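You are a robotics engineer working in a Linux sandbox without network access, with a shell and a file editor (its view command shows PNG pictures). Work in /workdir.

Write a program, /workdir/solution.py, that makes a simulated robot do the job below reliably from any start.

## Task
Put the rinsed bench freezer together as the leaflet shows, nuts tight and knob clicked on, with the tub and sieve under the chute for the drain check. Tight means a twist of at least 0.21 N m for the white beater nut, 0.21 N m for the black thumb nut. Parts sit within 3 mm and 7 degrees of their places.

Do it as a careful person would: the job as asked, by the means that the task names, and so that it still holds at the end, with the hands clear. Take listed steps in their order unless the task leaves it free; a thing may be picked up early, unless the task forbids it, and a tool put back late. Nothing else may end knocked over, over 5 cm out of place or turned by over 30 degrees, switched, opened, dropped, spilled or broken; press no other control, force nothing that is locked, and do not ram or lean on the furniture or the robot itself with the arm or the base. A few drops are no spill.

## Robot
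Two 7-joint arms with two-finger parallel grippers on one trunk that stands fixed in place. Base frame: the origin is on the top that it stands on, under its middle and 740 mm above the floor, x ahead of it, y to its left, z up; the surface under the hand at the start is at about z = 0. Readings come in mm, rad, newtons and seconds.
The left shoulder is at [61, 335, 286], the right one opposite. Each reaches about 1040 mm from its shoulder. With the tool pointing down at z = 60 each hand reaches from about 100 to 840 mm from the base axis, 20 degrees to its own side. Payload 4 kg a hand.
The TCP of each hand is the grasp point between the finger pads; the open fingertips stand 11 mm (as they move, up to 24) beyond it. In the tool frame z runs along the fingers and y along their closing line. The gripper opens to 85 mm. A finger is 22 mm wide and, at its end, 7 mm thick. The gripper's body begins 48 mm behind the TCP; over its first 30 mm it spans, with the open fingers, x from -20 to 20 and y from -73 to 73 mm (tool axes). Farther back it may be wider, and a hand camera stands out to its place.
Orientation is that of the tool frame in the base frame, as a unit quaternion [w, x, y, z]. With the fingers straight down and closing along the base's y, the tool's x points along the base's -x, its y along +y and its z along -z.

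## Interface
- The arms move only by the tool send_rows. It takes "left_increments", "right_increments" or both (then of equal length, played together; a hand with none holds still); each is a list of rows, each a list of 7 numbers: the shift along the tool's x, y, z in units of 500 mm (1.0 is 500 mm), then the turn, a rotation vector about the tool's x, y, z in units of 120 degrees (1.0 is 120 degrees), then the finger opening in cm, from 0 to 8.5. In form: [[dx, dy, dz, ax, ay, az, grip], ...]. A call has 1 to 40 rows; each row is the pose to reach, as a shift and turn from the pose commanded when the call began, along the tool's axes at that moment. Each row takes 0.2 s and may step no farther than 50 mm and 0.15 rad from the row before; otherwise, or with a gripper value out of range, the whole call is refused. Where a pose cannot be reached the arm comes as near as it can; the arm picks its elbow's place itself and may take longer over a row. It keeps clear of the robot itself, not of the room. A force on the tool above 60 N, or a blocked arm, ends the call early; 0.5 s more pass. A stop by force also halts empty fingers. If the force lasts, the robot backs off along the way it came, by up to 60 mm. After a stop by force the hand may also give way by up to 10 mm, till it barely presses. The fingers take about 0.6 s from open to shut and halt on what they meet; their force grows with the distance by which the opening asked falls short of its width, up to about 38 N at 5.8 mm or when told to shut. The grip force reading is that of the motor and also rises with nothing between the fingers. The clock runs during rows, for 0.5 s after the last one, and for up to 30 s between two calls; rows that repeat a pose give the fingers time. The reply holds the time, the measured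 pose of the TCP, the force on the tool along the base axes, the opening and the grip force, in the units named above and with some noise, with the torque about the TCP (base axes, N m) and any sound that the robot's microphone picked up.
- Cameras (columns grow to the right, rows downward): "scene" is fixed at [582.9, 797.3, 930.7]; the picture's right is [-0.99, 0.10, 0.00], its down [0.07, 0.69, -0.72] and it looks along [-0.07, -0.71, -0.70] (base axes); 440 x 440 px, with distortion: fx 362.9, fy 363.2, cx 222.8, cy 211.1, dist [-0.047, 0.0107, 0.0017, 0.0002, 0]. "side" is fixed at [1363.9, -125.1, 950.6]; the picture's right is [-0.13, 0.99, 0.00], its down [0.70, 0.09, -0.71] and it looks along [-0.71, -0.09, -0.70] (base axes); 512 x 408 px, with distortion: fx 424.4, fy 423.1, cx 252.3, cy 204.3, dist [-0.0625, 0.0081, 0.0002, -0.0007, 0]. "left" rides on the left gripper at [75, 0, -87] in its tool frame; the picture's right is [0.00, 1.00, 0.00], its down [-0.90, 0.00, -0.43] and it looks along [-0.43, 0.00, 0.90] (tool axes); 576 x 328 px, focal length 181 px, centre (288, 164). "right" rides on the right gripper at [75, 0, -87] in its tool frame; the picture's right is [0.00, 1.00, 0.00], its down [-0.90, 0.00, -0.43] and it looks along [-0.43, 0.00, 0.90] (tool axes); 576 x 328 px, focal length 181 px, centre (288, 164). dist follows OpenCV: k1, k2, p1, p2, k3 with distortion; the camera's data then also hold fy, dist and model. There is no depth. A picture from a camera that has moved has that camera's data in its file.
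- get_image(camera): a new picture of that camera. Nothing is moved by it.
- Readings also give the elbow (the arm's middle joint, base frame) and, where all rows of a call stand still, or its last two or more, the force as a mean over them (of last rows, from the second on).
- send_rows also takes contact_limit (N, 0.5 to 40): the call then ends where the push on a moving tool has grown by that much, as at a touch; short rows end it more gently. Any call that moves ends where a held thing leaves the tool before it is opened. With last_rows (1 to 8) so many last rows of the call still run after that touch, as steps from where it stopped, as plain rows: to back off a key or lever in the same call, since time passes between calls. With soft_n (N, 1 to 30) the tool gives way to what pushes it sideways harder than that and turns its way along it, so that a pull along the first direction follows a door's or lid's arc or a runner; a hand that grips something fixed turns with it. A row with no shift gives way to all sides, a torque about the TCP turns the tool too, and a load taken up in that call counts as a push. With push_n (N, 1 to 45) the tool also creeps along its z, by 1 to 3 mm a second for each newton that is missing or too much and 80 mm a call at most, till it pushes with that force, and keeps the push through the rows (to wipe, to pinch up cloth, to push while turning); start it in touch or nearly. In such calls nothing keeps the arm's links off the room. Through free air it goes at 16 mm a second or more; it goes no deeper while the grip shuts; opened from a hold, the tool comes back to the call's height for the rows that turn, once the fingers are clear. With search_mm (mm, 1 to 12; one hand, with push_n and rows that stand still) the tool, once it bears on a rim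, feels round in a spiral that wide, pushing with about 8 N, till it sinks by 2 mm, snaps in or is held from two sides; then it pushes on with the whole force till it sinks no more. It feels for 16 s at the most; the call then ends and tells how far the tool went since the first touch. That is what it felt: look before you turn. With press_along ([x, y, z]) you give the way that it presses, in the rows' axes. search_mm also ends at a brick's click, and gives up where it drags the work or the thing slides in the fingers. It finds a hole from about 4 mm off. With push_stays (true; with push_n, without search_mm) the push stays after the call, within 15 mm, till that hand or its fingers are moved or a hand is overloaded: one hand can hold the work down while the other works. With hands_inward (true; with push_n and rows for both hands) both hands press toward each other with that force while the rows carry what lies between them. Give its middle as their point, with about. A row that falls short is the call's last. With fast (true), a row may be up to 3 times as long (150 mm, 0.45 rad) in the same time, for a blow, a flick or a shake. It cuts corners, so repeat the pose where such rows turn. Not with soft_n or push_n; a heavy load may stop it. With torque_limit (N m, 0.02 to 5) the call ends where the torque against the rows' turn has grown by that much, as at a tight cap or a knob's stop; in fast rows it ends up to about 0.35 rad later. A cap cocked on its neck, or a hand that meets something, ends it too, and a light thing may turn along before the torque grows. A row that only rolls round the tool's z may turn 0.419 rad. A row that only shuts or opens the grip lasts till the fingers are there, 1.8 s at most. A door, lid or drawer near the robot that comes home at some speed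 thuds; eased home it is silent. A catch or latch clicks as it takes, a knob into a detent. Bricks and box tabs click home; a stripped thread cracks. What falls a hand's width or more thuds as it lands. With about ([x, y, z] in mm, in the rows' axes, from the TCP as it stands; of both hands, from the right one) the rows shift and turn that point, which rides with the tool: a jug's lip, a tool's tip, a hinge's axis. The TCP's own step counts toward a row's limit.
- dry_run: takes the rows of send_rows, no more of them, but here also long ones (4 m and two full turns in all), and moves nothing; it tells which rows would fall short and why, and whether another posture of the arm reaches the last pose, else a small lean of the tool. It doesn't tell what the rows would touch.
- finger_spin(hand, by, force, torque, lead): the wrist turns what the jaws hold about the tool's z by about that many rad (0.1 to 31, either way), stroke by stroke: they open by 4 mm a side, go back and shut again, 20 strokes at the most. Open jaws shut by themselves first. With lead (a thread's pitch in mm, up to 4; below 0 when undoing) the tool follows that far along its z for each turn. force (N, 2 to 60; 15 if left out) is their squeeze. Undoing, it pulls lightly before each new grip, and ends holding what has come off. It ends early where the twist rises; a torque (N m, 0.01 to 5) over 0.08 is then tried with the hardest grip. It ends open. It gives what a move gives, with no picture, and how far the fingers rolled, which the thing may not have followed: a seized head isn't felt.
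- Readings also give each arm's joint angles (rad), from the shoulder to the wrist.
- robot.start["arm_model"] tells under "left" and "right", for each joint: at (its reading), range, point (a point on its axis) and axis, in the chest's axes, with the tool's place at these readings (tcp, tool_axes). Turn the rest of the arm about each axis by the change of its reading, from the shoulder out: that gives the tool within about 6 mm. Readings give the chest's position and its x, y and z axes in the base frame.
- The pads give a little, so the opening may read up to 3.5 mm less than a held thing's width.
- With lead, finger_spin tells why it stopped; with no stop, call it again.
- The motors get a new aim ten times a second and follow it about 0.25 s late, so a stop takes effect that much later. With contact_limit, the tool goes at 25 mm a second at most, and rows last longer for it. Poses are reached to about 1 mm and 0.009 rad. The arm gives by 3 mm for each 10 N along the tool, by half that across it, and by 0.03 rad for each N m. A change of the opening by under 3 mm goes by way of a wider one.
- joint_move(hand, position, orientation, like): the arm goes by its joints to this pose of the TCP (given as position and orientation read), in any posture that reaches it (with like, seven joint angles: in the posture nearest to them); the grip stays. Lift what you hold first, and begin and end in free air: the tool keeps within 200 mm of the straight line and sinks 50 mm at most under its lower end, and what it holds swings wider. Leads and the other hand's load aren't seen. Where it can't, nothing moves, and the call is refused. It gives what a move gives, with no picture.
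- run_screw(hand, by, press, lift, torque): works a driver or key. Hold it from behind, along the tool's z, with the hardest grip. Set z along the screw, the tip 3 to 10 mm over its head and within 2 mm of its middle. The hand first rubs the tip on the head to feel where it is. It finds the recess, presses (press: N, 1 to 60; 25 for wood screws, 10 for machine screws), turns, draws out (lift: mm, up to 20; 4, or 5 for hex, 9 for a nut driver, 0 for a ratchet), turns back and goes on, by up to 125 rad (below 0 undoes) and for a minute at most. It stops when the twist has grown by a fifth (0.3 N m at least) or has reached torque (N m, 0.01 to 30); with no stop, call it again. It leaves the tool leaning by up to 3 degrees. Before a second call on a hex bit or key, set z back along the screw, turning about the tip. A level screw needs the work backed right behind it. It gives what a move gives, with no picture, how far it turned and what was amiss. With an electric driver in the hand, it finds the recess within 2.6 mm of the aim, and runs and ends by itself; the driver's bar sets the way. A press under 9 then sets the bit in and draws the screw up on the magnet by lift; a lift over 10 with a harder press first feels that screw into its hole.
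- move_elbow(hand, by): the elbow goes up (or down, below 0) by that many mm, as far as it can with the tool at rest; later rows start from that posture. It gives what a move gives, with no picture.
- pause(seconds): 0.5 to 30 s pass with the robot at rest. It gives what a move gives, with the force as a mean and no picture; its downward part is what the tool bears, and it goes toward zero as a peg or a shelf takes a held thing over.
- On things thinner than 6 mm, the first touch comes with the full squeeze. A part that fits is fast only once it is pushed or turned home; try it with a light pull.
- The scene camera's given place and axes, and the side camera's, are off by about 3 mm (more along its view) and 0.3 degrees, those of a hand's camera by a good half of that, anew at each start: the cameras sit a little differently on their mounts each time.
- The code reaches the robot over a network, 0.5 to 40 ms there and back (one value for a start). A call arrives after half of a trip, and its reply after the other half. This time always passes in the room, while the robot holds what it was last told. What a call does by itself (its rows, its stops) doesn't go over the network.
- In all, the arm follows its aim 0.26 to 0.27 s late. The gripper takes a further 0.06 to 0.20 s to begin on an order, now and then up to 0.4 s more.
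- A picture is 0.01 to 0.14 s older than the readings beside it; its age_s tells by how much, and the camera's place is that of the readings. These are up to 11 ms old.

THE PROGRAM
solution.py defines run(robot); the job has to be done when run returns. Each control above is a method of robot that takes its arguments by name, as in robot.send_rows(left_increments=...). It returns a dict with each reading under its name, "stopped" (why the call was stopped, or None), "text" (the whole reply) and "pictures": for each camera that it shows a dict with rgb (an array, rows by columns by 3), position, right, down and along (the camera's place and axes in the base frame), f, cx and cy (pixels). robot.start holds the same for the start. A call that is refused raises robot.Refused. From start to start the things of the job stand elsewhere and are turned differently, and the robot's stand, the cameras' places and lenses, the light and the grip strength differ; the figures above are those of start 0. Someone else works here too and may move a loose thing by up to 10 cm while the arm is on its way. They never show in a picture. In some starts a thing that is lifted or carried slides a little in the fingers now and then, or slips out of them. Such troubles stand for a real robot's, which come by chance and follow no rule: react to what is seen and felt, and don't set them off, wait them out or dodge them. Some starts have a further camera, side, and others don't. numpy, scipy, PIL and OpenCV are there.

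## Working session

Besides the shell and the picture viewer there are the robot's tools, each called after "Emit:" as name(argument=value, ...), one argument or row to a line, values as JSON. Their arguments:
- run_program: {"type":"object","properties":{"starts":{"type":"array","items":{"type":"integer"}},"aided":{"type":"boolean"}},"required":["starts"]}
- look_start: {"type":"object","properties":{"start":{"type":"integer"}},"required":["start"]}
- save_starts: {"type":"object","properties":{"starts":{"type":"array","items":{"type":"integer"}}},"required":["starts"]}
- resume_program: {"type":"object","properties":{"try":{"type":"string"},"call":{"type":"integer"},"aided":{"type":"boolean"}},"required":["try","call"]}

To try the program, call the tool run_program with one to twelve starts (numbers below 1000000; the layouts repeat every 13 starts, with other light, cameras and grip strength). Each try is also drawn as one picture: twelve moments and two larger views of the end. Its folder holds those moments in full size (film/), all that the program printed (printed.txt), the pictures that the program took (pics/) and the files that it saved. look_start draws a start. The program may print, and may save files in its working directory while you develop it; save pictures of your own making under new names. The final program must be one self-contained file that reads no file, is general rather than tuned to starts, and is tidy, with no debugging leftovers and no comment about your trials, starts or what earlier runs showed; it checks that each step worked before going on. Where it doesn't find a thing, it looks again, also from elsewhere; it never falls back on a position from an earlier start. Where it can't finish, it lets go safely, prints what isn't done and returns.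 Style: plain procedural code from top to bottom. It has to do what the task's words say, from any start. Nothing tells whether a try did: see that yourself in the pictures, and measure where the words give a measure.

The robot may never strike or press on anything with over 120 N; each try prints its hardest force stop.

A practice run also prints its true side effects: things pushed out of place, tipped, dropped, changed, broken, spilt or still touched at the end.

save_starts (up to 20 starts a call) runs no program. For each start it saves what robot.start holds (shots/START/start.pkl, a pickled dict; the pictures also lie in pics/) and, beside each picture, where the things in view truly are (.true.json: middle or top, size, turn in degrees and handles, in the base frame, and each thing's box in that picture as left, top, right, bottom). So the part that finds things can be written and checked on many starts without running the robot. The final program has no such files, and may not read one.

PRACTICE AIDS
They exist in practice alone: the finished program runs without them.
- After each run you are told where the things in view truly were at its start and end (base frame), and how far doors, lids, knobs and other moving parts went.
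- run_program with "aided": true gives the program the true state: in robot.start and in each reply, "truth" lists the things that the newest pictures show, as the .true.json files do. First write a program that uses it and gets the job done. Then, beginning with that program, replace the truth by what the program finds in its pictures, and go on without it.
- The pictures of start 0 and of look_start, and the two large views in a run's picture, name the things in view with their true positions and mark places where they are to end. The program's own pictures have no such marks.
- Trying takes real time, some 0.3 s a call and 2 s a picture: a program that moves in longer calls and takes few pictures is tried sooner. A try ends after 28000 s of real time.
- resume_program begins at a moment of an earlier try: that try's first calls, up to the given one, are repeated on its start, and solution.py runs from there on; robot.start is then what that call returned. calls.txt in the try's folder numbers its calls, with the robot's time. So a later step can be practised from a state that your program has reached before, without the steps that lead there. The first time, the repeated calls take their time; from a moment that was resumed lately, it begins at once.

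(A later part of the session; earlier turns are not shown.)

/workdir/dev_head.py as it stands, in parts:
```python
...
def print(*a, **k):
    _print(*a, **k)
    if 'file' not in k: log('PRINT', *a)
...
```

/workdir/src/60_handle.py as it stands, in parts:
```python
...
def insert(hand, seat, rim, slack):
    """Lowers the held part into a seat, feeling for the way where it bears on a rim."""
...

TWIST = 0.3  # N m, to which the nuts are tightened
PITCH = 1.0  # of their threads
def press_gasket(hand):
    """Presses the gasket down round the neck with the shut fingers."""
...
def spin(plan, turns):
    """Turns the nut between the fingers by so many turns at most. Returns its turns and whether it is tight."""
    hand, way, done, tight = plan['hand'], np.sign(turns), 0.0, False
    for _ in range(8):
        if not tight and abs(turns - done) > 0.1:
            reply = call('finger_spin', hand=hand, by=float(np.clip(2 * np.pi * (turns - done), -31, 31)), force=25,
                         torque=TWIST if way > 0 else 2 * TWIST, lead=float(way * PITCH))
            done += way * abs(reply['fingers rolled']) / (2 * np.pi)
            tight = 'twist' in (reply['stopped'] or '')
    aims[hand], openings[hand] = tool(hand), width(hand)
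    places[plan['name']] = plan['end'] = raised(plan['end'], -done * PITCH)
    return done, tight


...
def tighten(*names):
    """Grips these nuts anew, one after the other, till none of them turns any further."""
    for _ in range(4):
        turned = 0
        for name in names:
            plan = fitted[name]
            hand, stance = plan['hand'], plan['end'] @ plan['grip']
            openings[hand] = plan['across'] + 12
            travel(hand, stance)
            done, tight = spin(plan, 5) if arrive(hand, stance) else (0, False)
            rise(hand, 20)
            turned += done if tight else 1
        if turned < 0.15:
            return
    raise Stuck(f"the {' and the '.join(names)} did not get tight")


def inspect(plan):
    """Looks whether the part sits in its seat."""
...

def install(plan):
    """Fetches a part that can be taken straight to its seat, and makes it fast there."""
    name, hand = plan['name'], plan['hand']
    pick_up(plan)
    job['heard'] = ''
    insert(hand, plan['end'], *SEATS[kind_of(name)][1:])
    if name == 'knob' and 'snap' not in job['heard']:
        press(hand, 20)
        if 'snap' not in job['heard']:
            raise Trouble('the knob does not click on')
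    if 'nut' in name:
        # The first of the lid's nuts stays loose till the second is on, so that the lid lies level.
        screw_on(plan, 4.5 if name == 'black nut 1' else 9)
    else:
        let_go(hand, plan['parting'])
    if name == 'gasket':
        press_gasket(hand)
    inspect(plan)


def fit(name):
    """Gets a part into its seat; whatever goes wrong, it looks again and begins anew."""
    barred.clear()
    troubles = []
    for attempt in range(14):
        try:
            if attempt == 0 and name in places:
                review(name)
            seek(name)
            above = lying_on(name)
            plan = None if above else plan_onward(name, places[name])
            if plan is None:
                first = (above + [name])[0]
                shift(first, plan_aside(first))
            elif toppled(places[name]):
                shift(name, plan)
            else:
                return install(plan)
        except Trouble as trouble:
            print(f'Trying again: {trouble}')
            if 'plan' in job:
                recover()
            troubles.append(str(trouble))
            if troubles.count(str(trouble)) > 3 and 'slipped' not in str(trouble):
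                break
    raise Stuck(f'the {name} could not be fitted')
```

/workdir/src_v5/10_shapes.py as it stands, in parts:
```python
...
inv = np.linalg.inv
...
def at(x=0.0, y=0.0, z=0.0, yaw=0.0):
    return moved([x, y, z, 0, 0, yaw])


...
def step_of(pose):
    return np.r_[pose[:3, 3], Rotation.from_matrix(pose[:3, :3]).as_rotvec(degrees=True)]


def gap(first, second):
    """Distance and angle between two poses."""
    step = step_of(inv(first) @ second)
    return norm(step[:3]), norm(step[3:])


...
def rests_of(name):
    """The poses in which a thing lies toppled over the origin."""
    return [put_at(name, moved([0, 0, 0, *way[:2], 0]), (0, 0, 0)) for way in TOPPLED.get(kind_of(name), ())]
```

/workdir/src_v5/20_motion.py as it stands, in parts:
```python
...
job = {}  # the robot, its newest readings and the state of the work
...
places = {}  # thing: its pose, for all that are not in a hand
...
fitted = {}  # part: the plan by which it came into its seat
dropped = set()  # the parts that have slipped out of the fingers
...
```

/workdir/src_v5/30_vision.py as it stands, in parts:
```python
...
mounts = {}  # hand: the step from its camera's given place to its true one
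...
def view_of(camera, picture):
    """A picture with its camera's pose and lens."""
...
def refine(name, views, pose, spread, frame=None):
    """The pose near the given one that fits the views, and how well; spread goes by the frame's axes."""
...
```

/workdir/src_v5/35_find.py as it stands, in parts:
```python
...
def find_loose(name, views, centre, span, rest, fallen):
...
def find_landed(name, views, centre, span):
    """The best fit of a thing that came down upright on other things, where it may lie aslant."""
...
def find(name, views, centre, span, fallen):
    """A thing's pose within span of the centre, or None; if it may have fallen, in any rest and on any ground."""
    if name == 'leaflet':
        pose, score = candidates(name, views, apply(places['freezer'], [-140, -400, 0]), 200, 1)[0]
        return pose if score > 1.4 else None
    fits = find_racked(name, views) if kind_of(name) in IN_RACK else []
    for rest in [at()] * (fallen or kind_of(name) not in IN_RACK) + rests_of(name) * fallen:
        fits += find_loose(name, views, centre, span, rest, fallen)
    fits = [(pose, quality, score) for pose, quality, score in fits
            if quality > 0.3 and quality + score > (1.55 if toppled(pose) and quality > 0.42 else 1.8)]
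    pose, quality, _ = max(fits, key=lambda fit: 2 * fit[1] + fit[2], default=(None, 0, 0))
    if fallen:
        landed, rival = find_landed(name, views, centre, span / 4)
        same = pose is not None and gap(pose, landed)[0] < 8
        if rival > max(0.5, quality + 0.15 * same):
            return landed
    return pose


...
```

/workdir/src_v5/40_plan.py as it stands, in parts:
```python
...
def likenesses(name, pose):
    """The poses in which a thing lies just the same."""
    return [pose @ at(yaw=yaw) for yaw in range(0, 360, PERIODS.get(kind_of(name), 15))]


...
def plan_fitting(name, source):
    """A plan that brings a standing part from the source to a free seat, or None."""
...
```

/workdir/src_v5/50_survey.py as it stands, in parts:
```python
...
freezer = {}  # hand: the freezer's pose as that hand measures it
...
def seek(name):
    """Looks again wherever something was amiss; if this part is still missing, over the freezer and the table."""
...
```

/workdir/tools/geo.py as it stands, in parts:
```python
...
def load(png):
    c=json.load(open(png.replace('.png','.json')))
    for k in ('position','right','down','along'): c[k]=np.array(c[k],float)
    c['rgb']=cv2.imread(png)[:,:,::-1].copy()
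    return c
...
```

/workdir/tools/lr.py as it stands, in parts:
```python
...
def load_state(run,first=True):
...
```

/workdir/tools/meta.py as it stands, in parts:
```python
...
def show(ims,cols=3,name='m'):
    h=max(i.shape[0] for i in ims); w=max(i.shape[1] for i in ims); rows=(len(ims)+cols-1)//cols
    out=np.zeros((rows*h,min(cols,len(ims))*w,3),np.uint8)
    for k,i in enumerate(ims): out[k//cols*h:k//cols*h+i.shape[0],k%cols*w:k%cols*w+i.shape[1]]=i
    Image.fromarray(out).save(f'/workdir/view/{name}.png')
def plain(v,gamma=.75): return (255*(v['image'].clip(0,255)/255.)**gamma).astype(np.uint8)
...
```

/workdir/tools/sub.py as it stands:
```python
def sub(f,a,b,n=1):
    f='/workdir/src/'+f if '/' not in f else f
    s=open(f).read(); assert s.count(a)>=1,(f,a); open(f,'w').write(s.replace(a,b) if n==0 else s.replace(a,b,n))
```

Emit:
run_program(
  starts=[45,46,47,48,49,50,51,52,53,54,55,56],
  aided=false,
)

```text
start 45: the program ran to its end; ended at 234 s after 124 calls; force stops 0; side effects: none; picture: runs/029_start45/film.png
truly, at the start (base frame, mm): shaft seal middle [486.0, -544.0, 6.0], turned -179.0 degrees; lid gasket middle [321.0, -433.0, 5.0], turned 103.0 degrees; small beater middle [513.0, -417.0, 26.0], turned 96.0 degrees; scraper middle [554.0, -676.0, 41.0], turned 89.0 degrees; scraper middle [555.0, -622.0, 41.0], turned 89.0 degrees; barrel lid middle [350.0, -747.0, 12.0], turned -6.0 degrees; feed hopper middle [377.0, -82.0, 29.0], turned 110.0 degrees; finger guard middle [280.0, 199.0, 11.0], turned -21.0 degrees; hopper cover middle [411.0, 255.0, 13.0], turned 97.0 degrees; outlet gate middle [556.0, -558.0, 58.0], turned 89.0 degrees; drip pan middle [517.0, -101.0, 10.0], turned -92.0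 degrees; drain tub middle [531.0, 41.0, 27.0], turned -11.0 degrees; small sieve middle [197.0, -42.0, 18.0], turned -164.0 degrees; outlet chute middle [395.0, 114.0, 14.0], turned 120.0 degrees; white beater nut middle [625.0, -197.0, 9.0], turned -175.0 degrees; black thumb nut middle [628.0, 29.0, 9.0], turned -80.0 degrees
truly, at the end (base frame, mm): shaft seal middle [355.0, -249.0, 101.0], turned -95.0 degrees; lid gasket middle [356.0, -250.0, 173.0], turned 134.0 degrees; small beater middle [513.0, -417.0, 26.0], turned 96.0 degrees; scraper middle [554.0, -676.0, 41.0], turned 89.0 degrees; scraper middle [555.0, -622.0, 41.0], turned 89.0 degrees; barrel lid middle [350.0, -747.0, 12.0], turned -6.0 degrees; feed hopper middle [377.0, -82.0, 29.0], turned 110.0 degrees; finger guard middle [280.0, 199.0, 11.0], turned -21.0 degrees; hopper cover middle [411.0, 255.0, 13.0], turned 97.0 degrees; outlet gate middle [556.0, -558.0, 58.0], turned 89.0 degrees; drip pan middle [517.0, -101.0, 10.0], turned -92.0 degrees; drain tub middle [531.0, 41.0, 27.0], turned -11.0 degrees; small sieve middle [197.0, -42.0, 18.0], turned -164.0 degrees; outlet chute middle [395.0, 114.0, 14.0], turned 120.0 degrees; white beater nut middle [625.0, -197.0, 9.0], turned -175.0 degrees; black thumb nut middle [628.0, 29.0, 9.0], turned -80.0 degrees
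Trying again: the seal has slipped out of the fingers
Stopped: the seal lies where the fingers cannot get at it. Not done: seal, beater, scraper 1, scraper 2, white nut, lid, black nut 1, black nut 2, hopper, guard, cover, gate, knob, pan, tub, sieve, chute

start 46: the program ran to its end; ended at 2092 s after 696 calls; force stops 0; side effects: none; picture: runs/029_start46/film.png
truly, at the start (base frame, mm): shaft seal middle [611.0, -371.0, 6.0], turned 7.0 degrees; lid gasket middle [313.0, -439.0, 5.0], turned 115.0 degrees; small beater middle [490.0, -466.0, 26.0], turned 151.0 degrees; scraper middle [589.0, -625.0, 41.0], turned 83.0 degrees; scraper middle [596.0, -572.0, 41.0], turned 83.0 degrees; barrel lid middle [383.0, -685.0, 12.0], turned 20.0 degrees; feed hopper middle [236.0, 12.0, 29.0], turned -137.0 degrees; finger guard middle [267.0, 187.0, 11.0], turned -34.0 degrees; hopper cover middle [405.0, 219.0, 13.0], turned 166.0 degrees; outlet gate middle [604.0, -509.0, 58.0], turned 83.0 degrees; drip pan middle [560.0, -69.0, 10.0], turned 83.0 degrees; drain tub middle [580.0, 75.0, 27.0], turned 61.0 degrees; small sieve middle [364.0, -52.0, 18.0], turned 73.0 degrees; outlet chute middle [371.0, 101.0, 14.0], turned 121.0 degrees; white beater nut middle [608.0, -430.0, 9.0], turned -30.0 degrees; black thumb nut middle [608.0, 207.0, 9.0], turned -106.0 degrees
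truly, at the end (base frame, mm): shaft seal middle [355.0, -250.0, 101.0], turned 22.0 degrees; lid gasket middle [355.0, -250.0, 173.0], turned 145.0 degrees; small beater middle [355.0, -250.0, 124.0], turned -90.0 degrees; scraper middle [355.0, -299.0, 135.0], turned -90.0 degrees; scraper middle [355.0, -202.0, 135.0], turned 90.0 degrees; barrel lid middle [355.0, -250.0, 190.0], turned 90.0 degrees; feed hopper middle [320.0, -251.0, 215.0], turned -167.0 degrees; finger guard middle [320.0, -251.0, 229.0], turned -77.0 degrees; hopper cover middle [321.0, -250.0, 251.0], turned 121.0 degrees; outlet gate middle [468.0, -250.0, 140.0], turned -90.0 degrees; drip pan middle [548.0, -250.0, 14.0], turned 0.0 degrees; drain tub middle [547.0, -250.0, 35.0], turned 40.0 degrees; small sieve middle [547.0, -215.0, 53.0], turned 90.0 degrees; outlet chute middle [502.0, -250.0, 86.0], turned 90.0 degrees; white beater nut middle [355.0, -250.0, 159.0], turned 21.0 degrees; black thumb nut middle [375.0, -159.0, 193.0], turned -176.0 degrees
Trying again: the scraper 1 does not go in
Also: the scraper 1 does not go in
Trying again: the rack is not where it was
Trying again: the pan has slipped out of the fingers
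Trying again: the tub has slipped out of the fingers
The freezer is put together.

start 47: the program ran to its end; ended at 1496 s after 523 calls; force stops 0; side effects: none; picture: runs/029_start47/film.png
truly, at the start (base frame, mm): shaft seal middle [604.0, -451.0, 6.0], turned 83.0 degrees; lid gasket middle [340.0, -464.0, 5.0], turned 79.0 degrees; small beater middle [475.0, -414.0, 26.0], turned 117.0 degrees; scraper middle [575.0, -642.0, 41.0], turned 90.0 degrees; scraper middle [575.0, -588.0, 41.0], turned 90.0 degrees; barrel lid middle [404.0, -682.0, 12.0], turned -13.0 degrees; feed hopper middle [125.0, -161.0, 29.0], turned -111.0 degrees; finger guard middle [523.0, 199.0, 11.0], turned -173.0 degrees; hopper cover middle [311.0, 149.0, 13.0], turned -61.0 degrees; outlet gate middle [575.0, -525.0, 58.0], turned 90.0 degrees; drip pan middle [579.0, -92.0, 10.0], turned 87.0 degrees; drain tub middle [578.0, 57.0, 27.0], turned 97.0 degrees; small sieve middle [393.0, -29.0, 18.0], turned 99.0 degrees; outlet chute middle [471.0, 16.0, 14.0], turned 94.0 degrees; white beater nut middle [596.0, -366.0, 9.0], turned 52.0 degrees; black thumb nut middle [476.0, 108.0, 9.0], turned -47.0 degrees
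truly, at the end (base frame, mm): shaft seal middle [355.0, -250.0, 101.0], turned 83.0 degrees; lid gasket middle [355.0, -251.0, 173.0], turned 123.0 degrees; small beater middle [355.0, -250.0, 124.0], turned -91.0 degrees; scraper middle [356.0, -202.0, 135.0], turned 89.0 degrees; scraper middle [355.0, -299.0, 135.0], turned -91.0 degrees; barrel lid middle [355.0, -249.0, 190.0], turned 90.0 degrees; feed hopper middle [320.0, -250.0, 215.0], turned 24.0 degrees; finger guard middle [319.0, -250.0, 229.0], turned 142.0 degrees; hopper cover middle [321.0, -250.0, 251.0], turned -106.0 degrees; outlet gate middle [468.0, -250.0, 140.0], turned -90.0 degrees; drip pan middle [547.0, -250.0, 14.0], turned 0.0 degrees; drain tub middle [547.0, -252.0, 35.0], turned 66.0 degrees; small sieve middle [547.0, -216.0, 53.0], turned 90.0 degrees; outlet chute middle [502.0, -250.0, 85.0], turned 90.0 degrees; white beater nut middle [355.0, -250.0, 159.0], turned 110.0 degrees; black thumb nut middle [375.0, -159.0, 193.0], turned -61.0 degrees
The freezer is put together.

start 48: the program ran to its end; ended at 1420 s after 370 calls; force stops 0; side effects: none; picture: runs/029_start48/film.png
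truly, at the start (base frame, mm): shaft seal middle [551.0, -348.0, 6.0], turned -23.0 degrees; lid gasket middle [323.0, -477.0, 5.0], turned 94.0 degrees; small beater middle [499.0, -460.0, 26.0], turned 146.0 degrees; scraper middle [549.0, -700.0, 41.0], turned 84.0 degrees; scraper middle [555.0, -647.0, 41.0], turned 84.0 degrees; barrel lid middle [389.0, -708.0, 12.0], turned 173.0 degrees; feed hopper middle [254.0, -70.0, 29.0], turned 121.0 degrees; finger guard middle [540.0, 283.0, 11.0], turned 113.0 degrees; hopper cover middle [405.0, 184.0, 13.0], turned -145.0 degrees; outlet gate middle [562.0, -583.0, 58.0], turned 84.0 degrees; drip pan middle [553.0, -94.0, 10.0], turned 90.0 degrees; drain tub middle [562.0, 63.0, 27.0], turned 72.0 degrees; small sieve middle [402.0, -20.0, 18.0], turned 94.0 degrees; outlet chute middle [326.0, 49.0, 14.0], turned 95.0 degrees; white beater nut middle [612.0, -407.0, 9.0], turned 7.0 degrees; black thumb nut middle [452.0, 259.0, 9.0], turned -111.0 degrees
truly, at the end (base frame, mm): shaft seal middle [355.0, -249.0, 101.0], turned 83.0 degrees; lid gasket middle [354.0, -250.0, 173.0], turned 139.0 degrees; small beater middle [355.0, -250.0, 124.0], turned -90.0 degrees; scraper middle [354.0, -298.0, 135.0], turned -90.0 degrees; scraper middle [354.0, -202.0, 135.0], turned 90.0 degrees; barrel lid middle [356.0, -250.0, 190.0], turned 90.0 degrees; feed hopper middle [254.0, -70.0, 29.0], turned 121.0 degrees; finger guard middle [540.0, 283.0, 11.0], turned 113.0 degrees; hopper cover middle [405.0, 184.0, 13.0], turned -145.0 degrees; outlet gate middle [562.0, -583.0, 58.0], turned 84.0 degrees; drip pan middle [553.0, -94.0, 10.0], turned 90.0 degrees; drain tub middle [562.0, 63.0, 27.0],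 turned 72.0 degrees; small sieve middle [402.0, -20.0, 18.0], turned 94.0 degrees; outlet chute middle [326.0, 49.0, 14.0], turned 95.0 degrees; white beater nut middle [355.0, -250.0, 159.0], turned 39.0 degrees; black thumb nut middle [375.0, -341.0, 193.0], turned 125.0 degrees
Trying again: the gasket is not where it was
Stopped: the black nut 1 and the black nut 2 did not get tight. Not done: hopper, guard, cover, gate, knob, pan, tub, sieve, chute

start 49: the program ran to its end; ended at 1454 s after 521 calls; force stops 0; side effects: none; picture: runs/029_start49/film.png
truly, at the start (base frame, mm): shaft seal middle [526.0, -362.0, 6.0], turned 150.0 degrees; lid gasket middle [318.0, -411.0, 5.0], turned 90.0 degrees; small beater middle [490.0, -469.0, 26.0], turned 141.0 degrees; scraper middle [587.0, -621.0, 41.0], turned 90.0 degrees; scraper middle [587.0, -567.0, 41.0], turned 90.0 degrees; barrel lid middle [399.0, -708.0, 12.0], turned 120.0 degrees; feed hopper middle [272.0, -41.0, 29.0], turned -134.0 degrees; finger guard middle [381.0, 142.0, 11.0], turned 89.0 degrees; hopper cover middle [293.0, 256.0, 13.0], turned -27.0 degrees; outlet gate middle [586.0, -504.0, 58.0], turned 90.0 degrees; drip pan middle [563.0, -100.0, 10.0], turned 82.0 degrees; drain tub middle [548.0, 50.0, 27.0], turned 93.0 degrees; small sieve middle [415.0, 7.0, 18.0], turned 85.0 degrees; outlet chute middle [506.0, 149.0, 14.0], turned 4.0 degrees; white beater nut middle [630.0, -228.0, 9.0], turned -160.0 degrees; black thumb nut middle [280.0, 80.0, 9.0], turned -60.0 degrees
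truly, at the end (base frame, mm): shaft seal middle [355.0, -250.0, 101.0], turned -144.0 degrees; lid gasket middle [355.0, -251.0, 173.0], turned 105.0 degrees; small beater middle [355.0, -250.0, 124.0], turned -92.0 degrees; scraper middle [356.0, -202.0, 135.0], turned 90.0 degrees; scraper middle [353.0, -299.0, 135.0], turned -92.0 degrees; barrel lid middle [355.0, -250.0, 190.0], turned 90.0 degrees; feed hopper middle [321.0, -249.0, 215.0], turned -177.0 degrees; finger guard middle [320.0, -249.0, 229.0], turned 44.0 degrees; hopper cover middle [320.0, -250.0, 251.0], turned -87.0 degrees; outlet gate middle [469.0, -250.0, 140.0], turned -90.0 degrees; drip pan middle [548.0, -249.0, 14.0], turned 0.0 degrees; drain tub middle [547.0, -250.0, 35.0], turned 63.0 degrees; small sieve middle [548.0, -213.0, 53.0], turned 90.0 degrees; outlet chute middle [502.0, -250.0, 85.0], turned 90.0 degrees; white beater nut middle [355.0, -250.0, 159.0], turned -144.0 degrees; black thumb nut middle [375.0, -159.0, 193.0], turned -104.0 degrees
The freezer is put together.

start 50: the program ran to its end; ended at 1632 s after 579 calls; force stops 0; side effects: none; picture: runs/029_start50/film.png
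truly, at the start (base frame, mm): shaft seal middle [589.0, -491.0, 6.0], turned -25.0 degrees; lid gasket middle [381.0, -459.0, 5.0], turned 102.0 degrees; small beater middle [471.0, -428.0, 26.0], turned 122.0 degrees; scraper middle [572.0, -686.0, 41.0], turned 91.0 degrees; scraper middle [571.0, -632.0, 41.0], turned 91.0 degrees; barrel lid middle [405.0, -687.0, 12.0], turned 100.0 degrees; feed hopper middle [300.0, -43.0, 29.0], turned 70.0 degrees; finger guard middle [270.0, 253.0, 11.0], turned 160.0 degrees; hopper cover middle [406.0, 101.0, 13.0], turned -79.0 degrees; outlet gate middle [570.0, -569.0, 58.0], turned 91.0 degrees; drip pan middle [546.0, -75.0, 10.0], turned -78.0 degrees; drain tub middle [537.0, 72.0, 27.0], turned 91.0 degrees; small sieve middle [402.0, -44.0, 18.0], turned 88.0 degrees; outlet chute middle [175.0, -155.0, 14.0], turned -85.0 degrees; white beater nut middle [604.0, -437.0, 9.0], turned 27.0 degrees; black thumb nut middle [576.0, 217.0, 9.0], turned 42.0 degrees
truly, at the end (base frame, mm): shaft seal middle [355.0, -250.0, 101.0], turned 48.0 degrees; lid gasket middle [354.0, -250.0, 173.0], turned 132.0 degrees; small beater middle [355.0, -250.0, 124.0], turned -91.0 degrees; scraper middle [354.0, -298.0, 135.0], turned -91.0 degrees; scraper middle [356.0, -201.0, 135.0], turned 90.0 degrees; barrel lid middle [355.0, -250.0, 190.0], turned 90.0 degrees; feed hopper middle [320.0, -250.0, 215.0], turned 42.0 degrees; finger guard middle [319.0, -249.0, 229.0], turned 100.0 degrees; hopper cover middle [320.0, -248.0, 251.0], turned -109.0 degrees; outlet gate middle [468.0, -250.0, 140.0], turned -90.0 degrees; drip pan middle [548.0, -251.0, 14.0], turned -180.0 degrees; drain tub middle [548.0, -250.0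, 35.0], turned 63.0 degrees; small sieve middle [547.0, -216.0, 53.0], turned 90.0 degrees; outlet chute middle [502.0, -250.0, 85.0], turned 90.0 degrees; white beater nut middle [355.0, -250.0, 159.0], turned 41.0 degrees; black thumb nut middle [375.0, -341.0, 193.0], turned -99.0 degrees
The freezer is put together.

start 51: the program ran to its end; ended at 782 s after 240 calls; force stops 0; side effects: none; picture: runs/029_start51/film.png
truly, at the start (base frame, mm): shaft seal middle [526.0, -338.0, 6.0], turned -112.0 degrees; lid gasket middle [355.0, -427.0, 5.0], turned 97.0 degrees; small beater middle [478.0, -450.0, 26.0], turned 105.0 degrees; scraper middle [528.0, -716.0, 41.0], turned 95.0 degrees; scraper middle [523.0, -662.0, 41.0], turned 95.0 degrees; barrel lid middle [383.0, -714.0, 12.0], turned -86.0 degrees; feed hopper middle [177.0, -178.0, 29.0], turned -45.0 degrees; finger guard middle [272.0, 139.0, 11.0], turned 93.0 degrees; hopper cover middle [409.0, 139.0, 13.0], turned -8.0 degrees; outlet gate middle [517.0, -599.0, 58.0], turned 95.0 degrees; drip pan middle [541.0, -94.0, 10.0], turned 88.0 degrees; drain tub middle [566.0, 34.0, 27.0], turned 94.0 degrees; small sieve middle [402.0, -20.0, 18.0], turned 94.0 degrees; outlet chute middle [466.0, 42.0, 14.0], turned 99.0 degrees; white beater nut middle [616.0, -293.0, 9.0], turned 25.0 degrees; black thumb nut middle [537.0, 187.0, 9.0], turned 31.0 degrees
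truly, at the end (base frame, mm): shaft seal middle [355.0, -250.0, 101.0], turned -8.0 degrees; lid gasket middle [355.0, -250.0, 173.0], turned 127.0 degrees; small beater middle [355.0, -250.0, 124.0], turned -90.0 degrees; scraper middle [355.0, -299.0, 135.0], turned -91.0 degrees; scraper middle [355.0, -202.0, 135.0], turned 90.0 degrees; barrel lid middle [383.0, -714.0, 12.0], turned -86.0 degrees; feed hopper middle [177.0, -178.0, 29.0], turned -45.0 degrees; finger guard middle [272.0, 139.0, 11.0], turned 93.0 degrees; hopper cover middle [409.0, 139.0, 13.0], turned -8.0 degrees; outlet gate middle [517.0, -599.0, 58.0], turned 95.0 degrees; drip pan middle [541.0, -94.0, 10.0], turned 88.0 degrees; drain tub middle [566.0, 34.0, 27.0], turned 94.0 degrees; small sieve middle [402.0, -20.0, 18.0], turned 94.0 degrees; outlet chute middle [466.0, 42.0, 14.0], turned 99.0 degrees; white beater nut middle [355.0, -250.0, 159.0], turned 27.0 degrees; black thumb nut middle [537.0, 187.0, 9.0], turned 31.0 degrees
Stopped: the white nut did not get tight. Not done: lid, black nut 1, black nut 2, hopper, guard, cover, gate, knob, pan, tub, sieve, chute

start 52: the program ran to its end; ended at 1547 s after 526 calls; force stops 0; side effects: none; picture: runs/029_start52/film.png
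truly, at the start (base frame, mm): shaft seal middle [595.0, -152.0, 6.0], turned 19.0 degrees; lid gasket middle [529.0, -348.0, 5.0], turned 127.0 degrees; small beater middle [655.0, -246.0, 26.0], turned 173.0 degrees; scraper middle [836.0, -268.0, 41.0], turned 143.0 degrees; scraper middle [793.0, -236.0, 41.0], turned 143.0 degrees; barrel lid middle [717.0, -470.0, 12.0], turned 46.0 degrees; feed hopper middle [141.0, -11.0, 29.0], turned 122.0 degrees; finger guard middle [200.0, -75.0, 11.0], turned 169.0 degrees; hopper cover middle [123.0, 109.0, 13.0], turned 36.0 degrees; outlet gate middle [742.0, -197.0, 58.0], turned 143.0 degrees; drip pan middle [415.0, 67.0, 10.0], turned 143.0 degrees; drain tub middle [310.0, 153.0, 27.0], turned 131.0 degrees; small sieve middle [263.0, 22.0, 18.0], turned 139.0 degrees; outlet chute middle [226.0, 237.0, 14.0], turned 126.0 degrees; white beater nut middle [582.0, 24.0, 9.0], turned 52.0 degrees; black thumb nut middle [134.0, 221.0, 9.0], turned 70.0 degrees
truly, at the end (base frame, mm): shaft seal middle [392.0, -173.0, 101.0], turned 5.0 degrees; lid gasket middle [392.0, -173.0, 173.0], turned 143.0 degrees; small beater middle [392.0, -173.0, 124.0], turned 134.0 degrees; scraper middle [359.0, -138.0, 135.0], turned 134.0 degrees; scraper middle [426.0, -208.0, 135.0], turned -45.0 degrees; barrel lid middle [392.0, -173.0, 190.0], turned 135.0 degrees; feed hopper middle [367.0, -198.0, 215.0], turned 91.0 degrees; hopper cover middle [367.0, -198.0, 251.0], turned 6.0 degrees; outlet gate middle [473.0, -93.0, 140.0], turned 135.0 degrees; drip pan middle [528.0, -37.0, 14.0], turned -135.0 degrees; drain tub middle [529.0, -37.0, 35.0], turned 104.0 degrees; small sieve middle [503.0, -14.0, 53.0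], turned 135.0 degrees; outlet chute middle [496.0, -70.0, 85.0], turned 135.0 degrees; white beater nut middle [392.0, -173.0, 159.0], turned -29.0 degrees; black thumb nut middle [471.0, -223.0, 193.0], turned 19.0 degrees; black thumb nut middle [342.0, -95.0, 193.0], turned -144.0 degrees
The freezer is put together.

start 53: the program ran to its end; ended at 1577 s after 577 calls; force stops 0; side effects: none; picture: runs/029_start53/film.png
truly, at the start (base frame, mm): shaft seal middle [606.0, -433.0, 6.0], turned -173.0 degrees; lid gasket middle [388.0, -464.0, 5.0], turned 77.0 degrees; small beater middle [467.0, -418.0, 26.0], turned 138.0 degrees; scraper middle [603.0, -643.0, 41.0], turned 92.0 degrees; scraper middle [600.0, -589.0, 41.0], turned 92.0 degrees; barrel lid middle [424.0, -738.0, 12.0], turned 71.0 degrees; feed hopper middle [200.0, 39.0, 29.0], turned 116.0 degrees; finger guard middle [288.0, 130.0, 11.0], turned -148.0 degrees; hopper cover middle [396.0, 228.0, 13.0], turned 102.0 degrees; outlet gate middle [598.0, -526.0, 58.0], turned 92.0 degrees; drip pan middle [545.0, -93.0, 10.0], turned -4.0 degrees; drain tub middle [579.0, 45.0, 27.0], turned 100.0 degrees; small sieve middle [403.0, -42.0, 18.0], turned 94.0 degrees; outlet chute middle [465.0, 103.0, 14.0], turned 87.0 degrees; white beater nut middle [574.0, -720.0, 9.0], turned 131.0 degrees; black thumb nut middle [465.0, 302.0, 9.0], turned -57.0 degrees
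truly, at the end (base frame, mm): shaft seal middle [355.0, -250.0, 101.0], turned -109.0 degrees; lid gasket middle [355.0, -250.0, 173.0], turned 108.0 degrees; small beater middle [355.0, -250.0, 124.0], turned -91.0 degrees; scraper middle [354.0, -299.0, 135.0], turned -91.0 degrees; scraper middle [355.0, -202.0, 135.0], turned 90.0 degrees; barrel lid middle [355.0, -250.0, 190.0], turned 90.0 degrees; feed hopper middle [320.0, -249.0, 215.0], turned 60.0 degrees; finger guard middle [320.0, -249.0, 229.0], turned 166.0 degrees; hopper cover middle [319.0, -249.0, 251.0], turned 60.0 degrees; outlet gate middle [468.0, -250.0, 140.0], turned -90.0 degrees; drip pan middle [548.0, -251.0, 14.0], turned 0.0 degrees; drain tub middle [547.0, -249.0, 35.0], turned 69.0 degrees; small sieve middle [546.0, -217.0, 53.0], turned 90.0 degrees; outlet chute middle [502.0, -250.0, 85.0], turned 90.0 degrees; white beater nut middle [355.0, -250.0, 159.0], turned 178.0 degrees; black thumb nut middle [375.0, -341.0, 193.0], turned -165.0 degrees
Trying again: the black nut 2 met something on its way down
The freezer is put together.

start 54: the program ran to its end; ended at 1623 s after 582 calls; force stops 0; side effects: none; picture: runs/029_start54/film.png
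truly, at the start (base frame, mm): shaft seal middle [612.0, -401.0, 6.0], turned -175.0 degrees; lid gasket middle [303.0, -440.0, 5.0], turned -83.0 degrees; small beater middle [491.0, -463.0, 26.0], turned 132.0 degrees; scraper middle [560.0, -705.0, 41.0], turned 94.0 degrees; scraper middle [557.0, -651.0, 41.0], turned 94.0 degrees; barrel lid middle [359.0, -740.0, 12.0], turned 162.0 degrees; feed hopper middle [298.0, 86.0, 29.0], turned 79.0 degrees; finger guard middle [413.0, 20.0, 11.0], turned -69.0 degrees; hopper cover middle [323.0, 247.0, 13.0], turned 4.0 degrees; outlet gate middle [553.0, -588.0, 58.0], turned 94.0 degrees; drip pan middle [526.0, -95.0, 10.0], turned 92.0 degrees; drain tub middle [568.0, 67.0, 27.0], turned 92.0 degrees; small sieve middle [271.0, -85.0, 18.0], turned 176.0 degrees; outlet chute middle [455.0, 153.0, 14.0], turned 148.0 degrees; white beater nut middle [611.0, -497.0, 9.0], turned 166.0 degrees; black thumb nut middle [227.0, 101.0, 9.0], turned -50.0 degrees
truly, at the end (base frame, mm): shaft seal middle [355.0, -250.0, 101.0], turned -160.0 degrees; lid gasket middle [355.0, -251.0, 173.0], turned -68.0 degrees; small beater middle [355.0, -250.0, 124.0], turned -91.0 degrees; scraper middle [355.0, -298.0, 135.0], turned -90.0 degrees; scraper middle [356.0, -201.0, 135.0], turned 90.0 degrees; barrel lid middle [355.0, -250.0, 190.0], turned 90.0 degrees; feed hopper middle [321.0, -250.0, 215.0], turned 40.0 degrees; finger guard middle [320.0, -249.0, 229.0], turned -93.0 degrees; hopper cover middle [321.0, -249.0, 251.0], turned -38.0 degrees; outlet gate middle [469.0, -250.0, 140.0], turned -90.0 degrees; drip pan middle [547.0, -249.0, 14.0], turned 0.0 degrees; drain tub middle [548.0, -250.0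, 35.0], turned 62.0 degrees; small sieve middle [547.0, -215.0, 53.0], turned 89.0 degrees; outlet chute middle [502.0, -250.0, 85.0], turned 90.0 degrees; white beater nut middle [355.0, -250.0, 159.0], turned -164.0 degrees; black thumb nut middle [375.0, -341.0, 193.0], turned -131.0 degrees
Trying again: the sieve is not where it was
The freezer is put together.

start 55: the program ran to its end; ended at 1805 s after 608 calls; force stops 0; side effects: none; picture: runs/029_start55/film.png
truly, at the start (base frame, mm): shaft seal middle [423.0, -577.0, 6.0], turned 44.0 degrees; lid gasket middle [420.0, -450.0, 5.0], turned 85.0 degrees; small beater middle [358.0, -472.0, 27.0], turned 158.0 degrees; scraper middle [569.0, -681.0, 41.0], turned 84.0 degrees; scraper middle [575.0, -627.0, 41.0], turned 84.0 degrees; barrel lid middle [401.0, -743.0, 12.0], turned -55.0 degrees; feed hopper middle [366.0, 18.0, 29.0], turned 172.0 degrees; finger guard middle [467.0, 105.0, 11.0], turned -17.0 degrees; hopper cover middle [612.0, 251.0, 13.0], turned -179.0 degrees; outlet gate middle [582.0, -564.0, 58.0], turned 84.0 degrees; drip pan middle [517.0, -94.0, 10.0], turned 87.0 degrees; drain tub middle [575.0, 54.0, 27.0], turned 93.0 degrees; small sieve middle [283.0, -97.0, 18.0], turned -167.0 degrees; outlet chute middle [554.0, 147.0, 14.0], turned 2.0 degrees; white beater nut middle [609.0, -438.0, 9.0], turned -1.0 degrees; black thumb nut middle [476.0, 185.0, 9.0], turned 10.0 degrees
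truly, at the end (base frame, mm): shaft seal middle [355.0, -250.0, 101.0], turned 83.0 degrees; lid gasket middle [356.0, -251.0, 173.0], turned 115.0 degrees; small beater middle [355.0, -250.0, 124.0], turned -90.0 degrees; scraper middle [355.0, -299.0, 135.0], turned -90.0 degrees; scraper middle [355.0, -202.0, 135.0], turned 90.0 degrees; barrel lid middle [355.0, -250.0, 190.0], turned 90.0 degrees; feed hopper middle [321.0, -250.0, 215.0], turned 144.0 degrees; finger guard middle [321.0, -250.0, 229.0], turned -46.0 degrees; hopper cover middle [321.0, -249.0, 251.0], turned 133.0 degrees; outlet gate middle [468.0, -250.0, 140.0], turned -90.0 degrees; drip pan middle [548.0, -250.0, 14.0], turned 0.0 degrees; drain tub middle [546.0, -249.0, 35.0], turned 64.0 degrees; small sieve middle [546.0, -213.0, 53.0], turned 90.0 degrees; outlet chute middle [502.0, -250.0, 85.0], turned 90.0 degrees; white beater nut middle [355.0, -250.0, 159.0], turned 36.0 degrees; black thumb nut middle [375.0, -341.0, 193.0], turned -77.0 degrees
Trying again: the scraper 1 has slipped out of the fingers
Trying again: the lid has slipped out of the fingers
The freezer is put together.

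start 56: the program ran to its end; ended at 1486 s after 454 calls; force stops 1, the hardest at 60 N; side effects: none; picture: runs/029_start56/film.png
truly, at the start (base frame, mm): shaft seal middle [564.0, -68.0, 6.0], turned -101.0 degrees; lid gasket middle [490.0, -303.0, 5.0], turned 135.0 degrees; small beater middle [590.0, -207.0, 26.0], turned -179.0 degrees; scraper middle [815.0, -254.0, 41.0], turned 140.0 degrees; scraper middle [774.0, -220.0, 41.0], turned 140.0 degrees; barrel lid middle [707.0, -437.0, 12.0], turned 43.0 degrees; feed hopper middle [183.0, -79.0, 29.0], turned -81.0 degrees; finger guard middle [143.0, 377.0, 11.0], turned 109.0 degrees; hopper cover middle [114.0, 108.0, 13.0], turned -167.0 degrees; outlet gate middle [725.0, -179.0, 58.0], turned 140.0 degrees; drip pan middle [387.0, 103.0, 10.0], turned 133.0 degrees; drain tub middle [298.0, 212.0, 27.0], turned 128.0 degrees; small sieve middle [252.0, 47.0, 18.0], turned 136.0 degrees; outlet chute middle [186.0, 183.0, 14.0], turned 134.0 degrees; white beater nut middle [632.0, -63.0, 9.0], turned 51.0 degrees; black thumb nut middle [195.0, 326.0, 9.0], turned -66.0 degrees
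truly, at the end (base frame, mm): shaft seal middle [357.0, -138.0, 101.0], turned -36.0 degrees; lid gasket middle [358.0, -137.0, 173.0], turned 149.0 degrees; small beater middle [358.0, -138.0, 124.0], turned 135.0 degrees; scraper middle [323.0, -104.0, 135.0], turned 135.0 degrees; scraper middle [392.0, -172.0, 135.0], turned -45.0 degrees; barrel lid middle [357.0, -138.0, 190.0], turned 135.0 degrees; feed hopper middle [333.0, -163.0, 215.0], turned -143.0 degrees; finger guard middle [333.0, -163.0, 229.0], turned 67.0 degrees; hopper cover middle [334.0, -163.0, 251.0], turned 163.0 degrees; outlet gate middle [463.0, -29.0, 14.0], turned 55.0 degrees; drip pan middle [387.0, 103.0, 10.0], turned 133.0 degrees; drain tub middle [298.0, 212.0, 27.0], turned 128.0 degrees; small sieve middle [252.0, 47.0, 18.0], turned 136.0 degrees; outlet chute middle [186.0, 183.0, 14.0], turned 134.0 degrees; white beater nut middle [357.0, -138.0, 159.0], turned -10.0 degrees; black thumb nut middle [307.0, -59.0, 193.0], turned -67.0 degrees
Trying again: the gate has slipped out of the fingers
Stopped: the gate lies where the fingers cannot get at it. Not done: gate, knob, pan, tub, sieve, chute
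```

```bash
cd /workdir; grep -n "finger_spin" runs/029_start51/calls.txt | tr '\n' ';' | sed 's/ finger_spin//g; s/[0-9]*://g'; echo; grep "finger_spin" runs/029_start48/calls.txt | tr '\n' ';' | sed 's/ finger_spin//g'; echo;  grep "finger_spin" runs/029_start47/calls.txt | tr '\n' ';' | sed 's/ finger_spin//g'; echo; sed -n 110,126p runs/029_start45/calls.txt | tr '\n' ';'; echo; grep -h "finger" runs/024_start2[1-3]/log.txt | cut -c1-330 | sed 's/  */ /g' | head -24; for r in runs/024*; do grep -h SPIN $r/log.txt | sed 's/.*SPIN //; s/\[.*//; s/np.float64//; s/\([0-9]\.[0-9][0-9]\)[0-9]*/\1/; s/nut //; s/[()]//g; s/True/T/; s/False/F/' | tr '\n' ';'; echo; done
```

```text
211 441.4 s;212 501.2 s;213 564.7 s;220 599.3 s;224 644.3 s;228 711.3 s;229 726.1 s;233 771.5 s;
233 480.1 s;234 540.1 s;235 604.0 s;242 623.4 s;294 785.7 s;295 846.2 s;323 979.4 s;324 1039.7 s;325 1106.5 s;333 1178.6 s;338 1218.2 s;343 1242.7 s;348 1287.5 s;353 1314.3 s;358 1339.7 s;363 1390.2 s;368 1416.5 s;
203 431.3 s;204 491.0 s;205 554.6 s;212 573.2 s;256 712.7 s;257 772.6 s;280 889.7 s;281 950.6 s;282 1018.6 s;289 1082.4 s;293 1099.3 s;297 1117.5 s;301 1134.9 s;
110 208.8 s send_rows;111 211.2 s send_rows;112 212.1 s send_rows;113 213.8 s send_rows;114 215.2 s send_rows;115 216.2 s pause;116 216.3 s get_image;117 217.6 s send_rows;118 218.7 s pause;119 218.7 s get_image;120 220.3 s send_rows;121 221.3 s pause;122 221.3 s get_image;123 233.5 s send_rows;124 234.4 s send_rows;
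white 6.03, T ;white 0.05, T ;black 1 4.49, F ;black 2 6.15, T ;black 1 1.56, T ;black 2 0.00, T ;black 1 0.00, T ;black 2 0.00, T ;
white 6.06, T ;white 0.00, T ;black 1 4.44, F ;black 2 6.11, T ;black 1 1.47, T ;black 2 0.0, T ;black 1 0.02, T ;black 2 0.0, T ;
white 6.03, T ;white 0.12, T ;black 1 4.49, F ;black 2 6.22, T ;black 1 1.53, T ;black 2 1.61, T ;black 1 0.15, T ;black 2 0.06, T ;black 1 0.00, T ;black 2 0.06, T ;
white 6.06, T ;white 0.0, T ;black 1 4.44, F ;black 2 6.23, T ;black 1 1.46, T ;black 2 0.0, T ;black 1 0.00, T ;black 2 0.08, T ;
white 6.11, T ;white 0.02, T ;black 1 4.49, F ;black 2 6.15, T ;black 1 1.40, T ;black 2 0.00, T ;black 1 0.02, T ;black 2 0.00, T ;
white 6.04, T ;white 0.09, T ;black 1 4.44, F ;black 2 6.23, T ;black 1 1.53, T ;black 2 0.31, T ;black 1 0.0, T ;black 2 0.19, T ;black 1 0.00, T ;black 2 0.0, T ;
white 6.08, T ;white 0.00, T ;black 1 4.49, F ;black 2 6.18, T ;black 1 1.41, T ;black 2 0.02, T ;black 1 0.00, T ;black 2 0.00, T ;
white 6.06, T ;white 0.11, T ;black 1 4.44, F ;black 2 6.17, T ;black 1 1.47, T ;black 2 0.10, T ;black 1 0.00, T ;black 2 0.05, T ;
white 6.09, T ;white 0.02, T ;black 1 4.49, F ;black 2 6.15, T ;black 1 1.45, T ;black 2 0.02, T ;black 1 0.00, T ;black 2 0.02, T ;
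white 6.06, T ;white 0.12, T ;black 1 4.49, F ;black 2 6.16, T ;black 1 1.41, T ;black 2 0.00, T ;black 1 0.15, T ;black 2 0.03, T ;black 1 0.03, T ;black 2 0.00, T ;
white 5.98, T ;white 0.07, T ;black 1 4.50, F ;black 2 6.25, T ;black 1 2.09, T ;black 2 0.09, T ;black 1 0.13, T ;black 2 0.54, T ;black 1 0.00, T ;black 2 0.0, T ;
white 6.60, T ;white 0.00, T ;black 1 4.44, F ;black 2 6.27, T ;black 1 1.61, T ;black 2 0.98, T ;black 1 0.09, T ;black 2 0.48, T ;black 1 0.09, T ;black 2 0.00, T ;grep: runs/024_start2[1-3]/log.txt: No such file or directory
```

```bash
cd /workdir; ls -d runs/024* | tail -2; for r in $(ls -d runs/024* | tail -2); do grep -h " finger " $r/log.txt | sed 's/  */ /g; s/\. spin<//; s/{.by.: \([-0-9]*\.[0-9]\)[0-9]*, .torque.: /{\1 /; s/F \[[^]]*\]//' | cut -c1-290 | tail -11; echo; done; grep -h " finger " runs/02[0-5]*/log.txt | sed 's/.*F \[[^]]*\] *//; s/[0-9.]\+/#/g' | cut -c1-200 | sort | uniq -c | sort -rn | head
```

```text
runs/024_start43
runs/024_start44
[343 845s] spin<screw_on r finger {28.2 0.3} [305.7 -59.2 221.1] w 39.8  fingers rolled: 16.581 / strokes: 6
[344 905s] spin<screw_on r finger {11.6 0.3} [305.4 -60.5 219.5] w 39.2  fingers rolled: 11.694 / strokes: 5
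[379 1043s] spin<screw_on r finger {31.0 0.3} [ 435.2 -187.8 216.2] w 40.2  fingers rolled: 16.406 / strokes: 6
[380 1105s] spin<screw_on r finger {31.0 0.3} [ 435.3 -188. 215.5] w 40.2  fingers rolled: 12.566 / strokes: 5
[381 1173s] spin<screw_on r finger {27.5 0.3} [ 436. -188.5 214.2] w 39.4  the twist at the wrist rose to the torque asked for fingers rolled: 10.332 / strokes: 6
[388 1248s] spin<tighten r finger {31.0 0.3} [306.9 -59.5 212.9] w 39.4  the twist at the wrist rose to the torque asked for fingers rolled: 13.16 / strokes: 6
[392 1269s] spin<tighten r finger {31.0 0.3} [ 434.2 -187.5 212.8] w 41.2  the twist at the wrist rose to the torque asked for fingers rolled: 0.628 / strokes: 2
[396 1290s] spin<tighten r finger {31.0 0.3} [306.5 -59.6 213.1] w 39.9  the twist at the wrist rose to the torque asked for fingers rolled: 0.855 / strokes: 2
[400 1329s] spin<tighten r finger {31.0 0.3} [ 434.9 -188.1 212.2] w 41.0  the twist at the wrist rose to the torque asked for fingers rolled: 3.421 / strokes: 4
[404 1350s] spin<tighten r finger {31.0 0.3} [307.7 -58.7 212.3] w 39.0  the twist at the wrist rose to the torque asked for fingers rolled: 0.017 / strokes: 2
[408 1367s] spin<tighten r finger {31.0 0.3} [ 435.4 -188.3 211.6] w 41.1  the twist at the wrist rose to the torque asked for fingers rolled: 0.0 / strokes: 2

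[241 723s] spin<screw_on r finger {28.2 0.3} [ 374.8 -158.2 217.2] w 39.2  fingers rolled: 15.359 / strokes: 6
[242 783s] spin<screw_on r finger {12.9 0.3} [ 374.6 -158.7 214.4] w 40.3  fingers rolled: 12.566 / strokes: 5
[260 877s] spin<screw_on r finger {31.0 0.3} [ 375. -340.9 213.7] w 41.6  fingers rolled: 15.359 / strokes: 6
[261 937s] spin<screw_on r finger {31.0 0.3} [ 375.6 -340.9 211.5] w 41.6  fingers rolled: 12.566 / strokes: 5
[262 1005s] spin<screw_on r finger {28.6 0.3} [ 375.1 -340.6 209.4] w 42.2  the twist at the wrist rose to the torque asked for fingers rolled: 11.502 / strokes: 6
[269 1070s] spin<tighten r finger {31.0 0.3} [ 375.7 -157.8 211.9] w 42.3  the twist at the wrist rose to the torque asked for fingers rolled: 10.14 / strokes: 6
[273 1127s] spin<tighten r finger {31.0 0.3} [ 374.8 -340.5 213. ] w 39.5  the twist at the wrist rose to the torque asked for fingers rolled: 6.161 / strokes: 6
[277 1147s] spin<tighten r finger {31.0 0.3} [ 374.8 -158.9 212. ] w 41.3  the twist at the wrist rose to the torque asked for fingers rolled: 0.628 / strokes: 2
[281 1187s] spin<tighten r finger {31.0 0.3} [ 374.8 -340.7 210. ] w 39.9  the twist at the wrist rose to the torque asked for fingers rolled: 3.019 / strokes: 5
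[285 1206s] spin<tighten r finger {31.0 0.3} [ 374.9 -158.8 211.9] w 40.6  the twist at the wrist rose to the torque asked for fingers rolled: 0.628 / strokes: 2
[289 1224s] spin<tighten r finger {31.0 0.3} [ 374.7 -340.7 211.7] w 39.1  the twist at the wrist rose to the torque asked for fingers rolled: 0.017 / strokes: 2

     93 the twist at the wrist rose to the torque asked for fingers rolled: # / strokes: #
     77 fingers rolled: # / strokes: #
      5 the twist at the wrist rose to the torque asked for stops so far: # / fingers rolled: # / strokes: #
      2 stops so far: # / fingers rolled: # / strokes: #
```

```bash
cd /workdir; export OMP_NUM_THREADS=1; cat > /tmp/s.py <<'E'
import sys; sys.path.insert(0,'/workdir/tools')
from lr import *
load_state('027_start33',True)
F=at(355,-250); places.clear(); places.update(freezer=F,gasket=F@at(z=168)); freezer.update(right=F,left=F); fitted['gasket']={'seat':at(z=168)}
mounts['right']=np.zeros(6); views=[]
for n in (116,119,122):
    j=json.load(open(f'/workdir/runs/029_start45/pics/{n}_right.json')); j['rgb']=np.array(Image.open(f'/workdir/runs/029_start45/pics/{n}_right.png').convert('RGB'))
    j.setdefault('f',181); v=view_of('right',j); views.append(v)
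P=find('seal',views,np.array([355,-250,100.]),300,True); print(step_of(inv(F)@P))
print(plan_fitting('seal',F@at(z=95)) is not None, plan_fitting('seal',P) is not None)
E
timeout 60 python3 /tmp/s.py 2>&1 | tail -4; tail -42 runs/029_start56/calls.txt | tr '\n' ';' | sed 's/ s / /g; s/send_rows/r/g; s/get_image/I/g'; cat runs/029_start56/printed.txt; ls runs/029_start56/film
```

```text
  File "/tmp/s.py", line 7, in <module>
    j=json.load(open(f'/workdir/runs/029_start45/pics/{n}_right.json')); j['rgb']=np.array(Image.open(f'/workdir/runs/029_start45/pics/{n}_right.png').convert('RGB'))
                ~~~~^^^^^^^^^^^^^^^^^^^^^^^^^^^^^^^^^^^^^^^^^^^^^^^^^^
FileNotFoundError: [Errno 2] No such file or directory: '/workdir/runs/029_start45/pics/116_right.json'
413 1420.3 r;414 1421.1 r;415 1427.3 r;416 1428.1 r;417 1428.8 r;418 1430.4 r;419 1431.4 r;420 1432.6 r;421 1434.1 r;422 1434.8 r;423 1435.8 pause;424 1435.9 I;425 1437.9 r;426 1438.9 pause;427 1438.9 I;428 1441.7 r;429 1442.5 r;430 1443.5 pause;431 1443.6 I;432 1445.2 r;433 1447.2 r;434 1448.5 r;435 1450.5 r;436 1451.3 r;437 1455.9 r;438 1456.9 r;439 1458.6 r;440 1461.6 r;441 1462.7 pause;442 1462.7 I;443 1464.1 r;444 1465.1 pause;445 1465.2 I;446 1466.7 r;447 1467.7 pause;448 1467.8 I;449 1478.9 r;450 1479.9 r;451 1480.6 r;452 1484.1 joint_move;453 1485.1 r;454 1486.0 r;Trying again: the gate has slipped out of the fingers
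Stopped: the gate lies where the fingers cannot get at it. Not done: gate, knob, pan, tub, sieve, chute
00_0s.png
01_29s.png
02_75s.png
03_130s.png
04_185s.png
05_230s.png
06_323s.png
07_491s.png
08_772s.png
09_1041s.png
10_1363s.png
11_1486s.png
```

```bash
cd /workdir; export OMP_NUM_THREADS=1; cat > /tmp/p.py <<'E'
import sys; sys.path.insert(0,'/workdir/tools')
from sub import sub
sub('60_handle.py','''    """Grips these nuts anew, one after the other, till none of them turns any further."""
    for _ in range(4):
        turned = 0
        for name in names:''','''    """Grips these nuts anew, one after the other, till all of them hold the twist.

    The fingers may creep round a tight nut, so in a later round it does not count how far they rolled.
    """
    for attempt in range(4):
        turned, all_tight = 0, True
        for name in names:''')
sub('60_handle.py',"""            turned += done if tight else 1
        if turned < 0.15:
""","""            turned, all_tight = turned + done, all_tight and tight
        if all_tight and (turned < 0.15 or attempt > 0):
""")
sub('60_handle.py',"TWIST = 0.3 ","TWIST = 0.28 ")
sub('60_handle.py','''def fit(name):''','''def slipped_home(name):
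    """Whether a part that needs no fastening has slipped from the fingers straight into its seat."""
    plan = job.get('plan', {})
    if plan.get('name') != name or 'seat' not in plan or name not in dropped or 'nut' in name or name == 'knob':
        return False
    return any(np.all(np.less(gap(pose, plan['end']), (4.5, 12))) for pose in likenesses(name, places[name]))


def fit(name):''')
sub('60_handle.py',"""            seek(name)
            above""","""            seek(name)
            if slipped_home(name):
                return finish(job['plan'])
            above""")
sub('60_handle.py',"""    if name == 'gasket':
        press_gasket(hand)
    inspect(plan)
""","""    finish(plan)
""")
sub('60_handle.py','''def install(plan):''','''def finish(plan):
    """Sees to it that a part which has been let go is down in its seat."""
    if plan['name'] == 'gasket':
        press_gasket(plan['hand'])
    inspect(plan)


def install(plan):''')
E
python3 /tmp/p.py; N=$(ls runs/029_start45/pics/*right.json | sort | tail -3 | sed 's/.*\/\([0-9]*\)_.*/"\1"/' | tr '\n' ','); sed -i "s/for n in (116,119,122)/for n in ($N)/" /tmp/s.py; cat >> /tmp/s.py <<'E'
places['seal']=P; dropped.add('seal'); job['plan']={'name':'seal','seat':at(z=95),'end':F@at(z=95,yaw=30)}; print(slipped_home('seal'))
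E
timeout 60 python3 /tmp/s.py 2>&1 | tail -4
```

```text
[  81.05 -128.28   12.51    0.16  127.21  127.21]
False False
False
```

```bash
cd /workdir; export OMP_NUM_THREADS=1; python3 - <<'E'
import sys; sys.path.insert(0,'/workdir/tools')
from sub import sub
sub('35_find.py',"if quality > 0.3 and quality + score > (1.55","if quality > 0.3 and score > 1 and quality + score > (1.55")
E
cat >> /tmp/s.py <<'E'
del places['seal']
for c in ([355,-250,100.],[370,-270,100.]):
    P,q=find_landed('seal',views,np.array(c),75); print(step_of(inv(F)@P),q)
print([(step_of(inv(F)@P)[:3],round(q,2),round(s,2)) for P,q,s in find_loose('seal',views,np.array([355,-250,100.]),300,rests_of('seal')[0],True)])
print(refine('seal',views,F@at(z=95),[3,3,2,1.5,1.5,0])[1], plan_fitting('seal',F@at(z=95)))
show([plain(v) for v in views],3)
E
timeout 60 python3 /tmp/s.py 2>&1 | tail -8
```

```text
[ 1.37  0.8  93.16 -0.22  0.21 -0.  ]
False False
True
[ 1.37  0.8  93.16 -0.22  0.21 -0.  ] 0.6096069970337782
[ 1.33  0.74 93.66 -0.14  0.26 -0.  ] 0.6010876547274573
[(array([  81.05, -128.28,   12.51]), 0.94, np.float64(0.63)), (array([ 166.9 , -140.67,   12.51]), 0.42, np.float64(0.59)), (array([  18.06, -115.77,   12.51]), 0.85, np.float64(0.57))]
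0.6010627625433909 None
```

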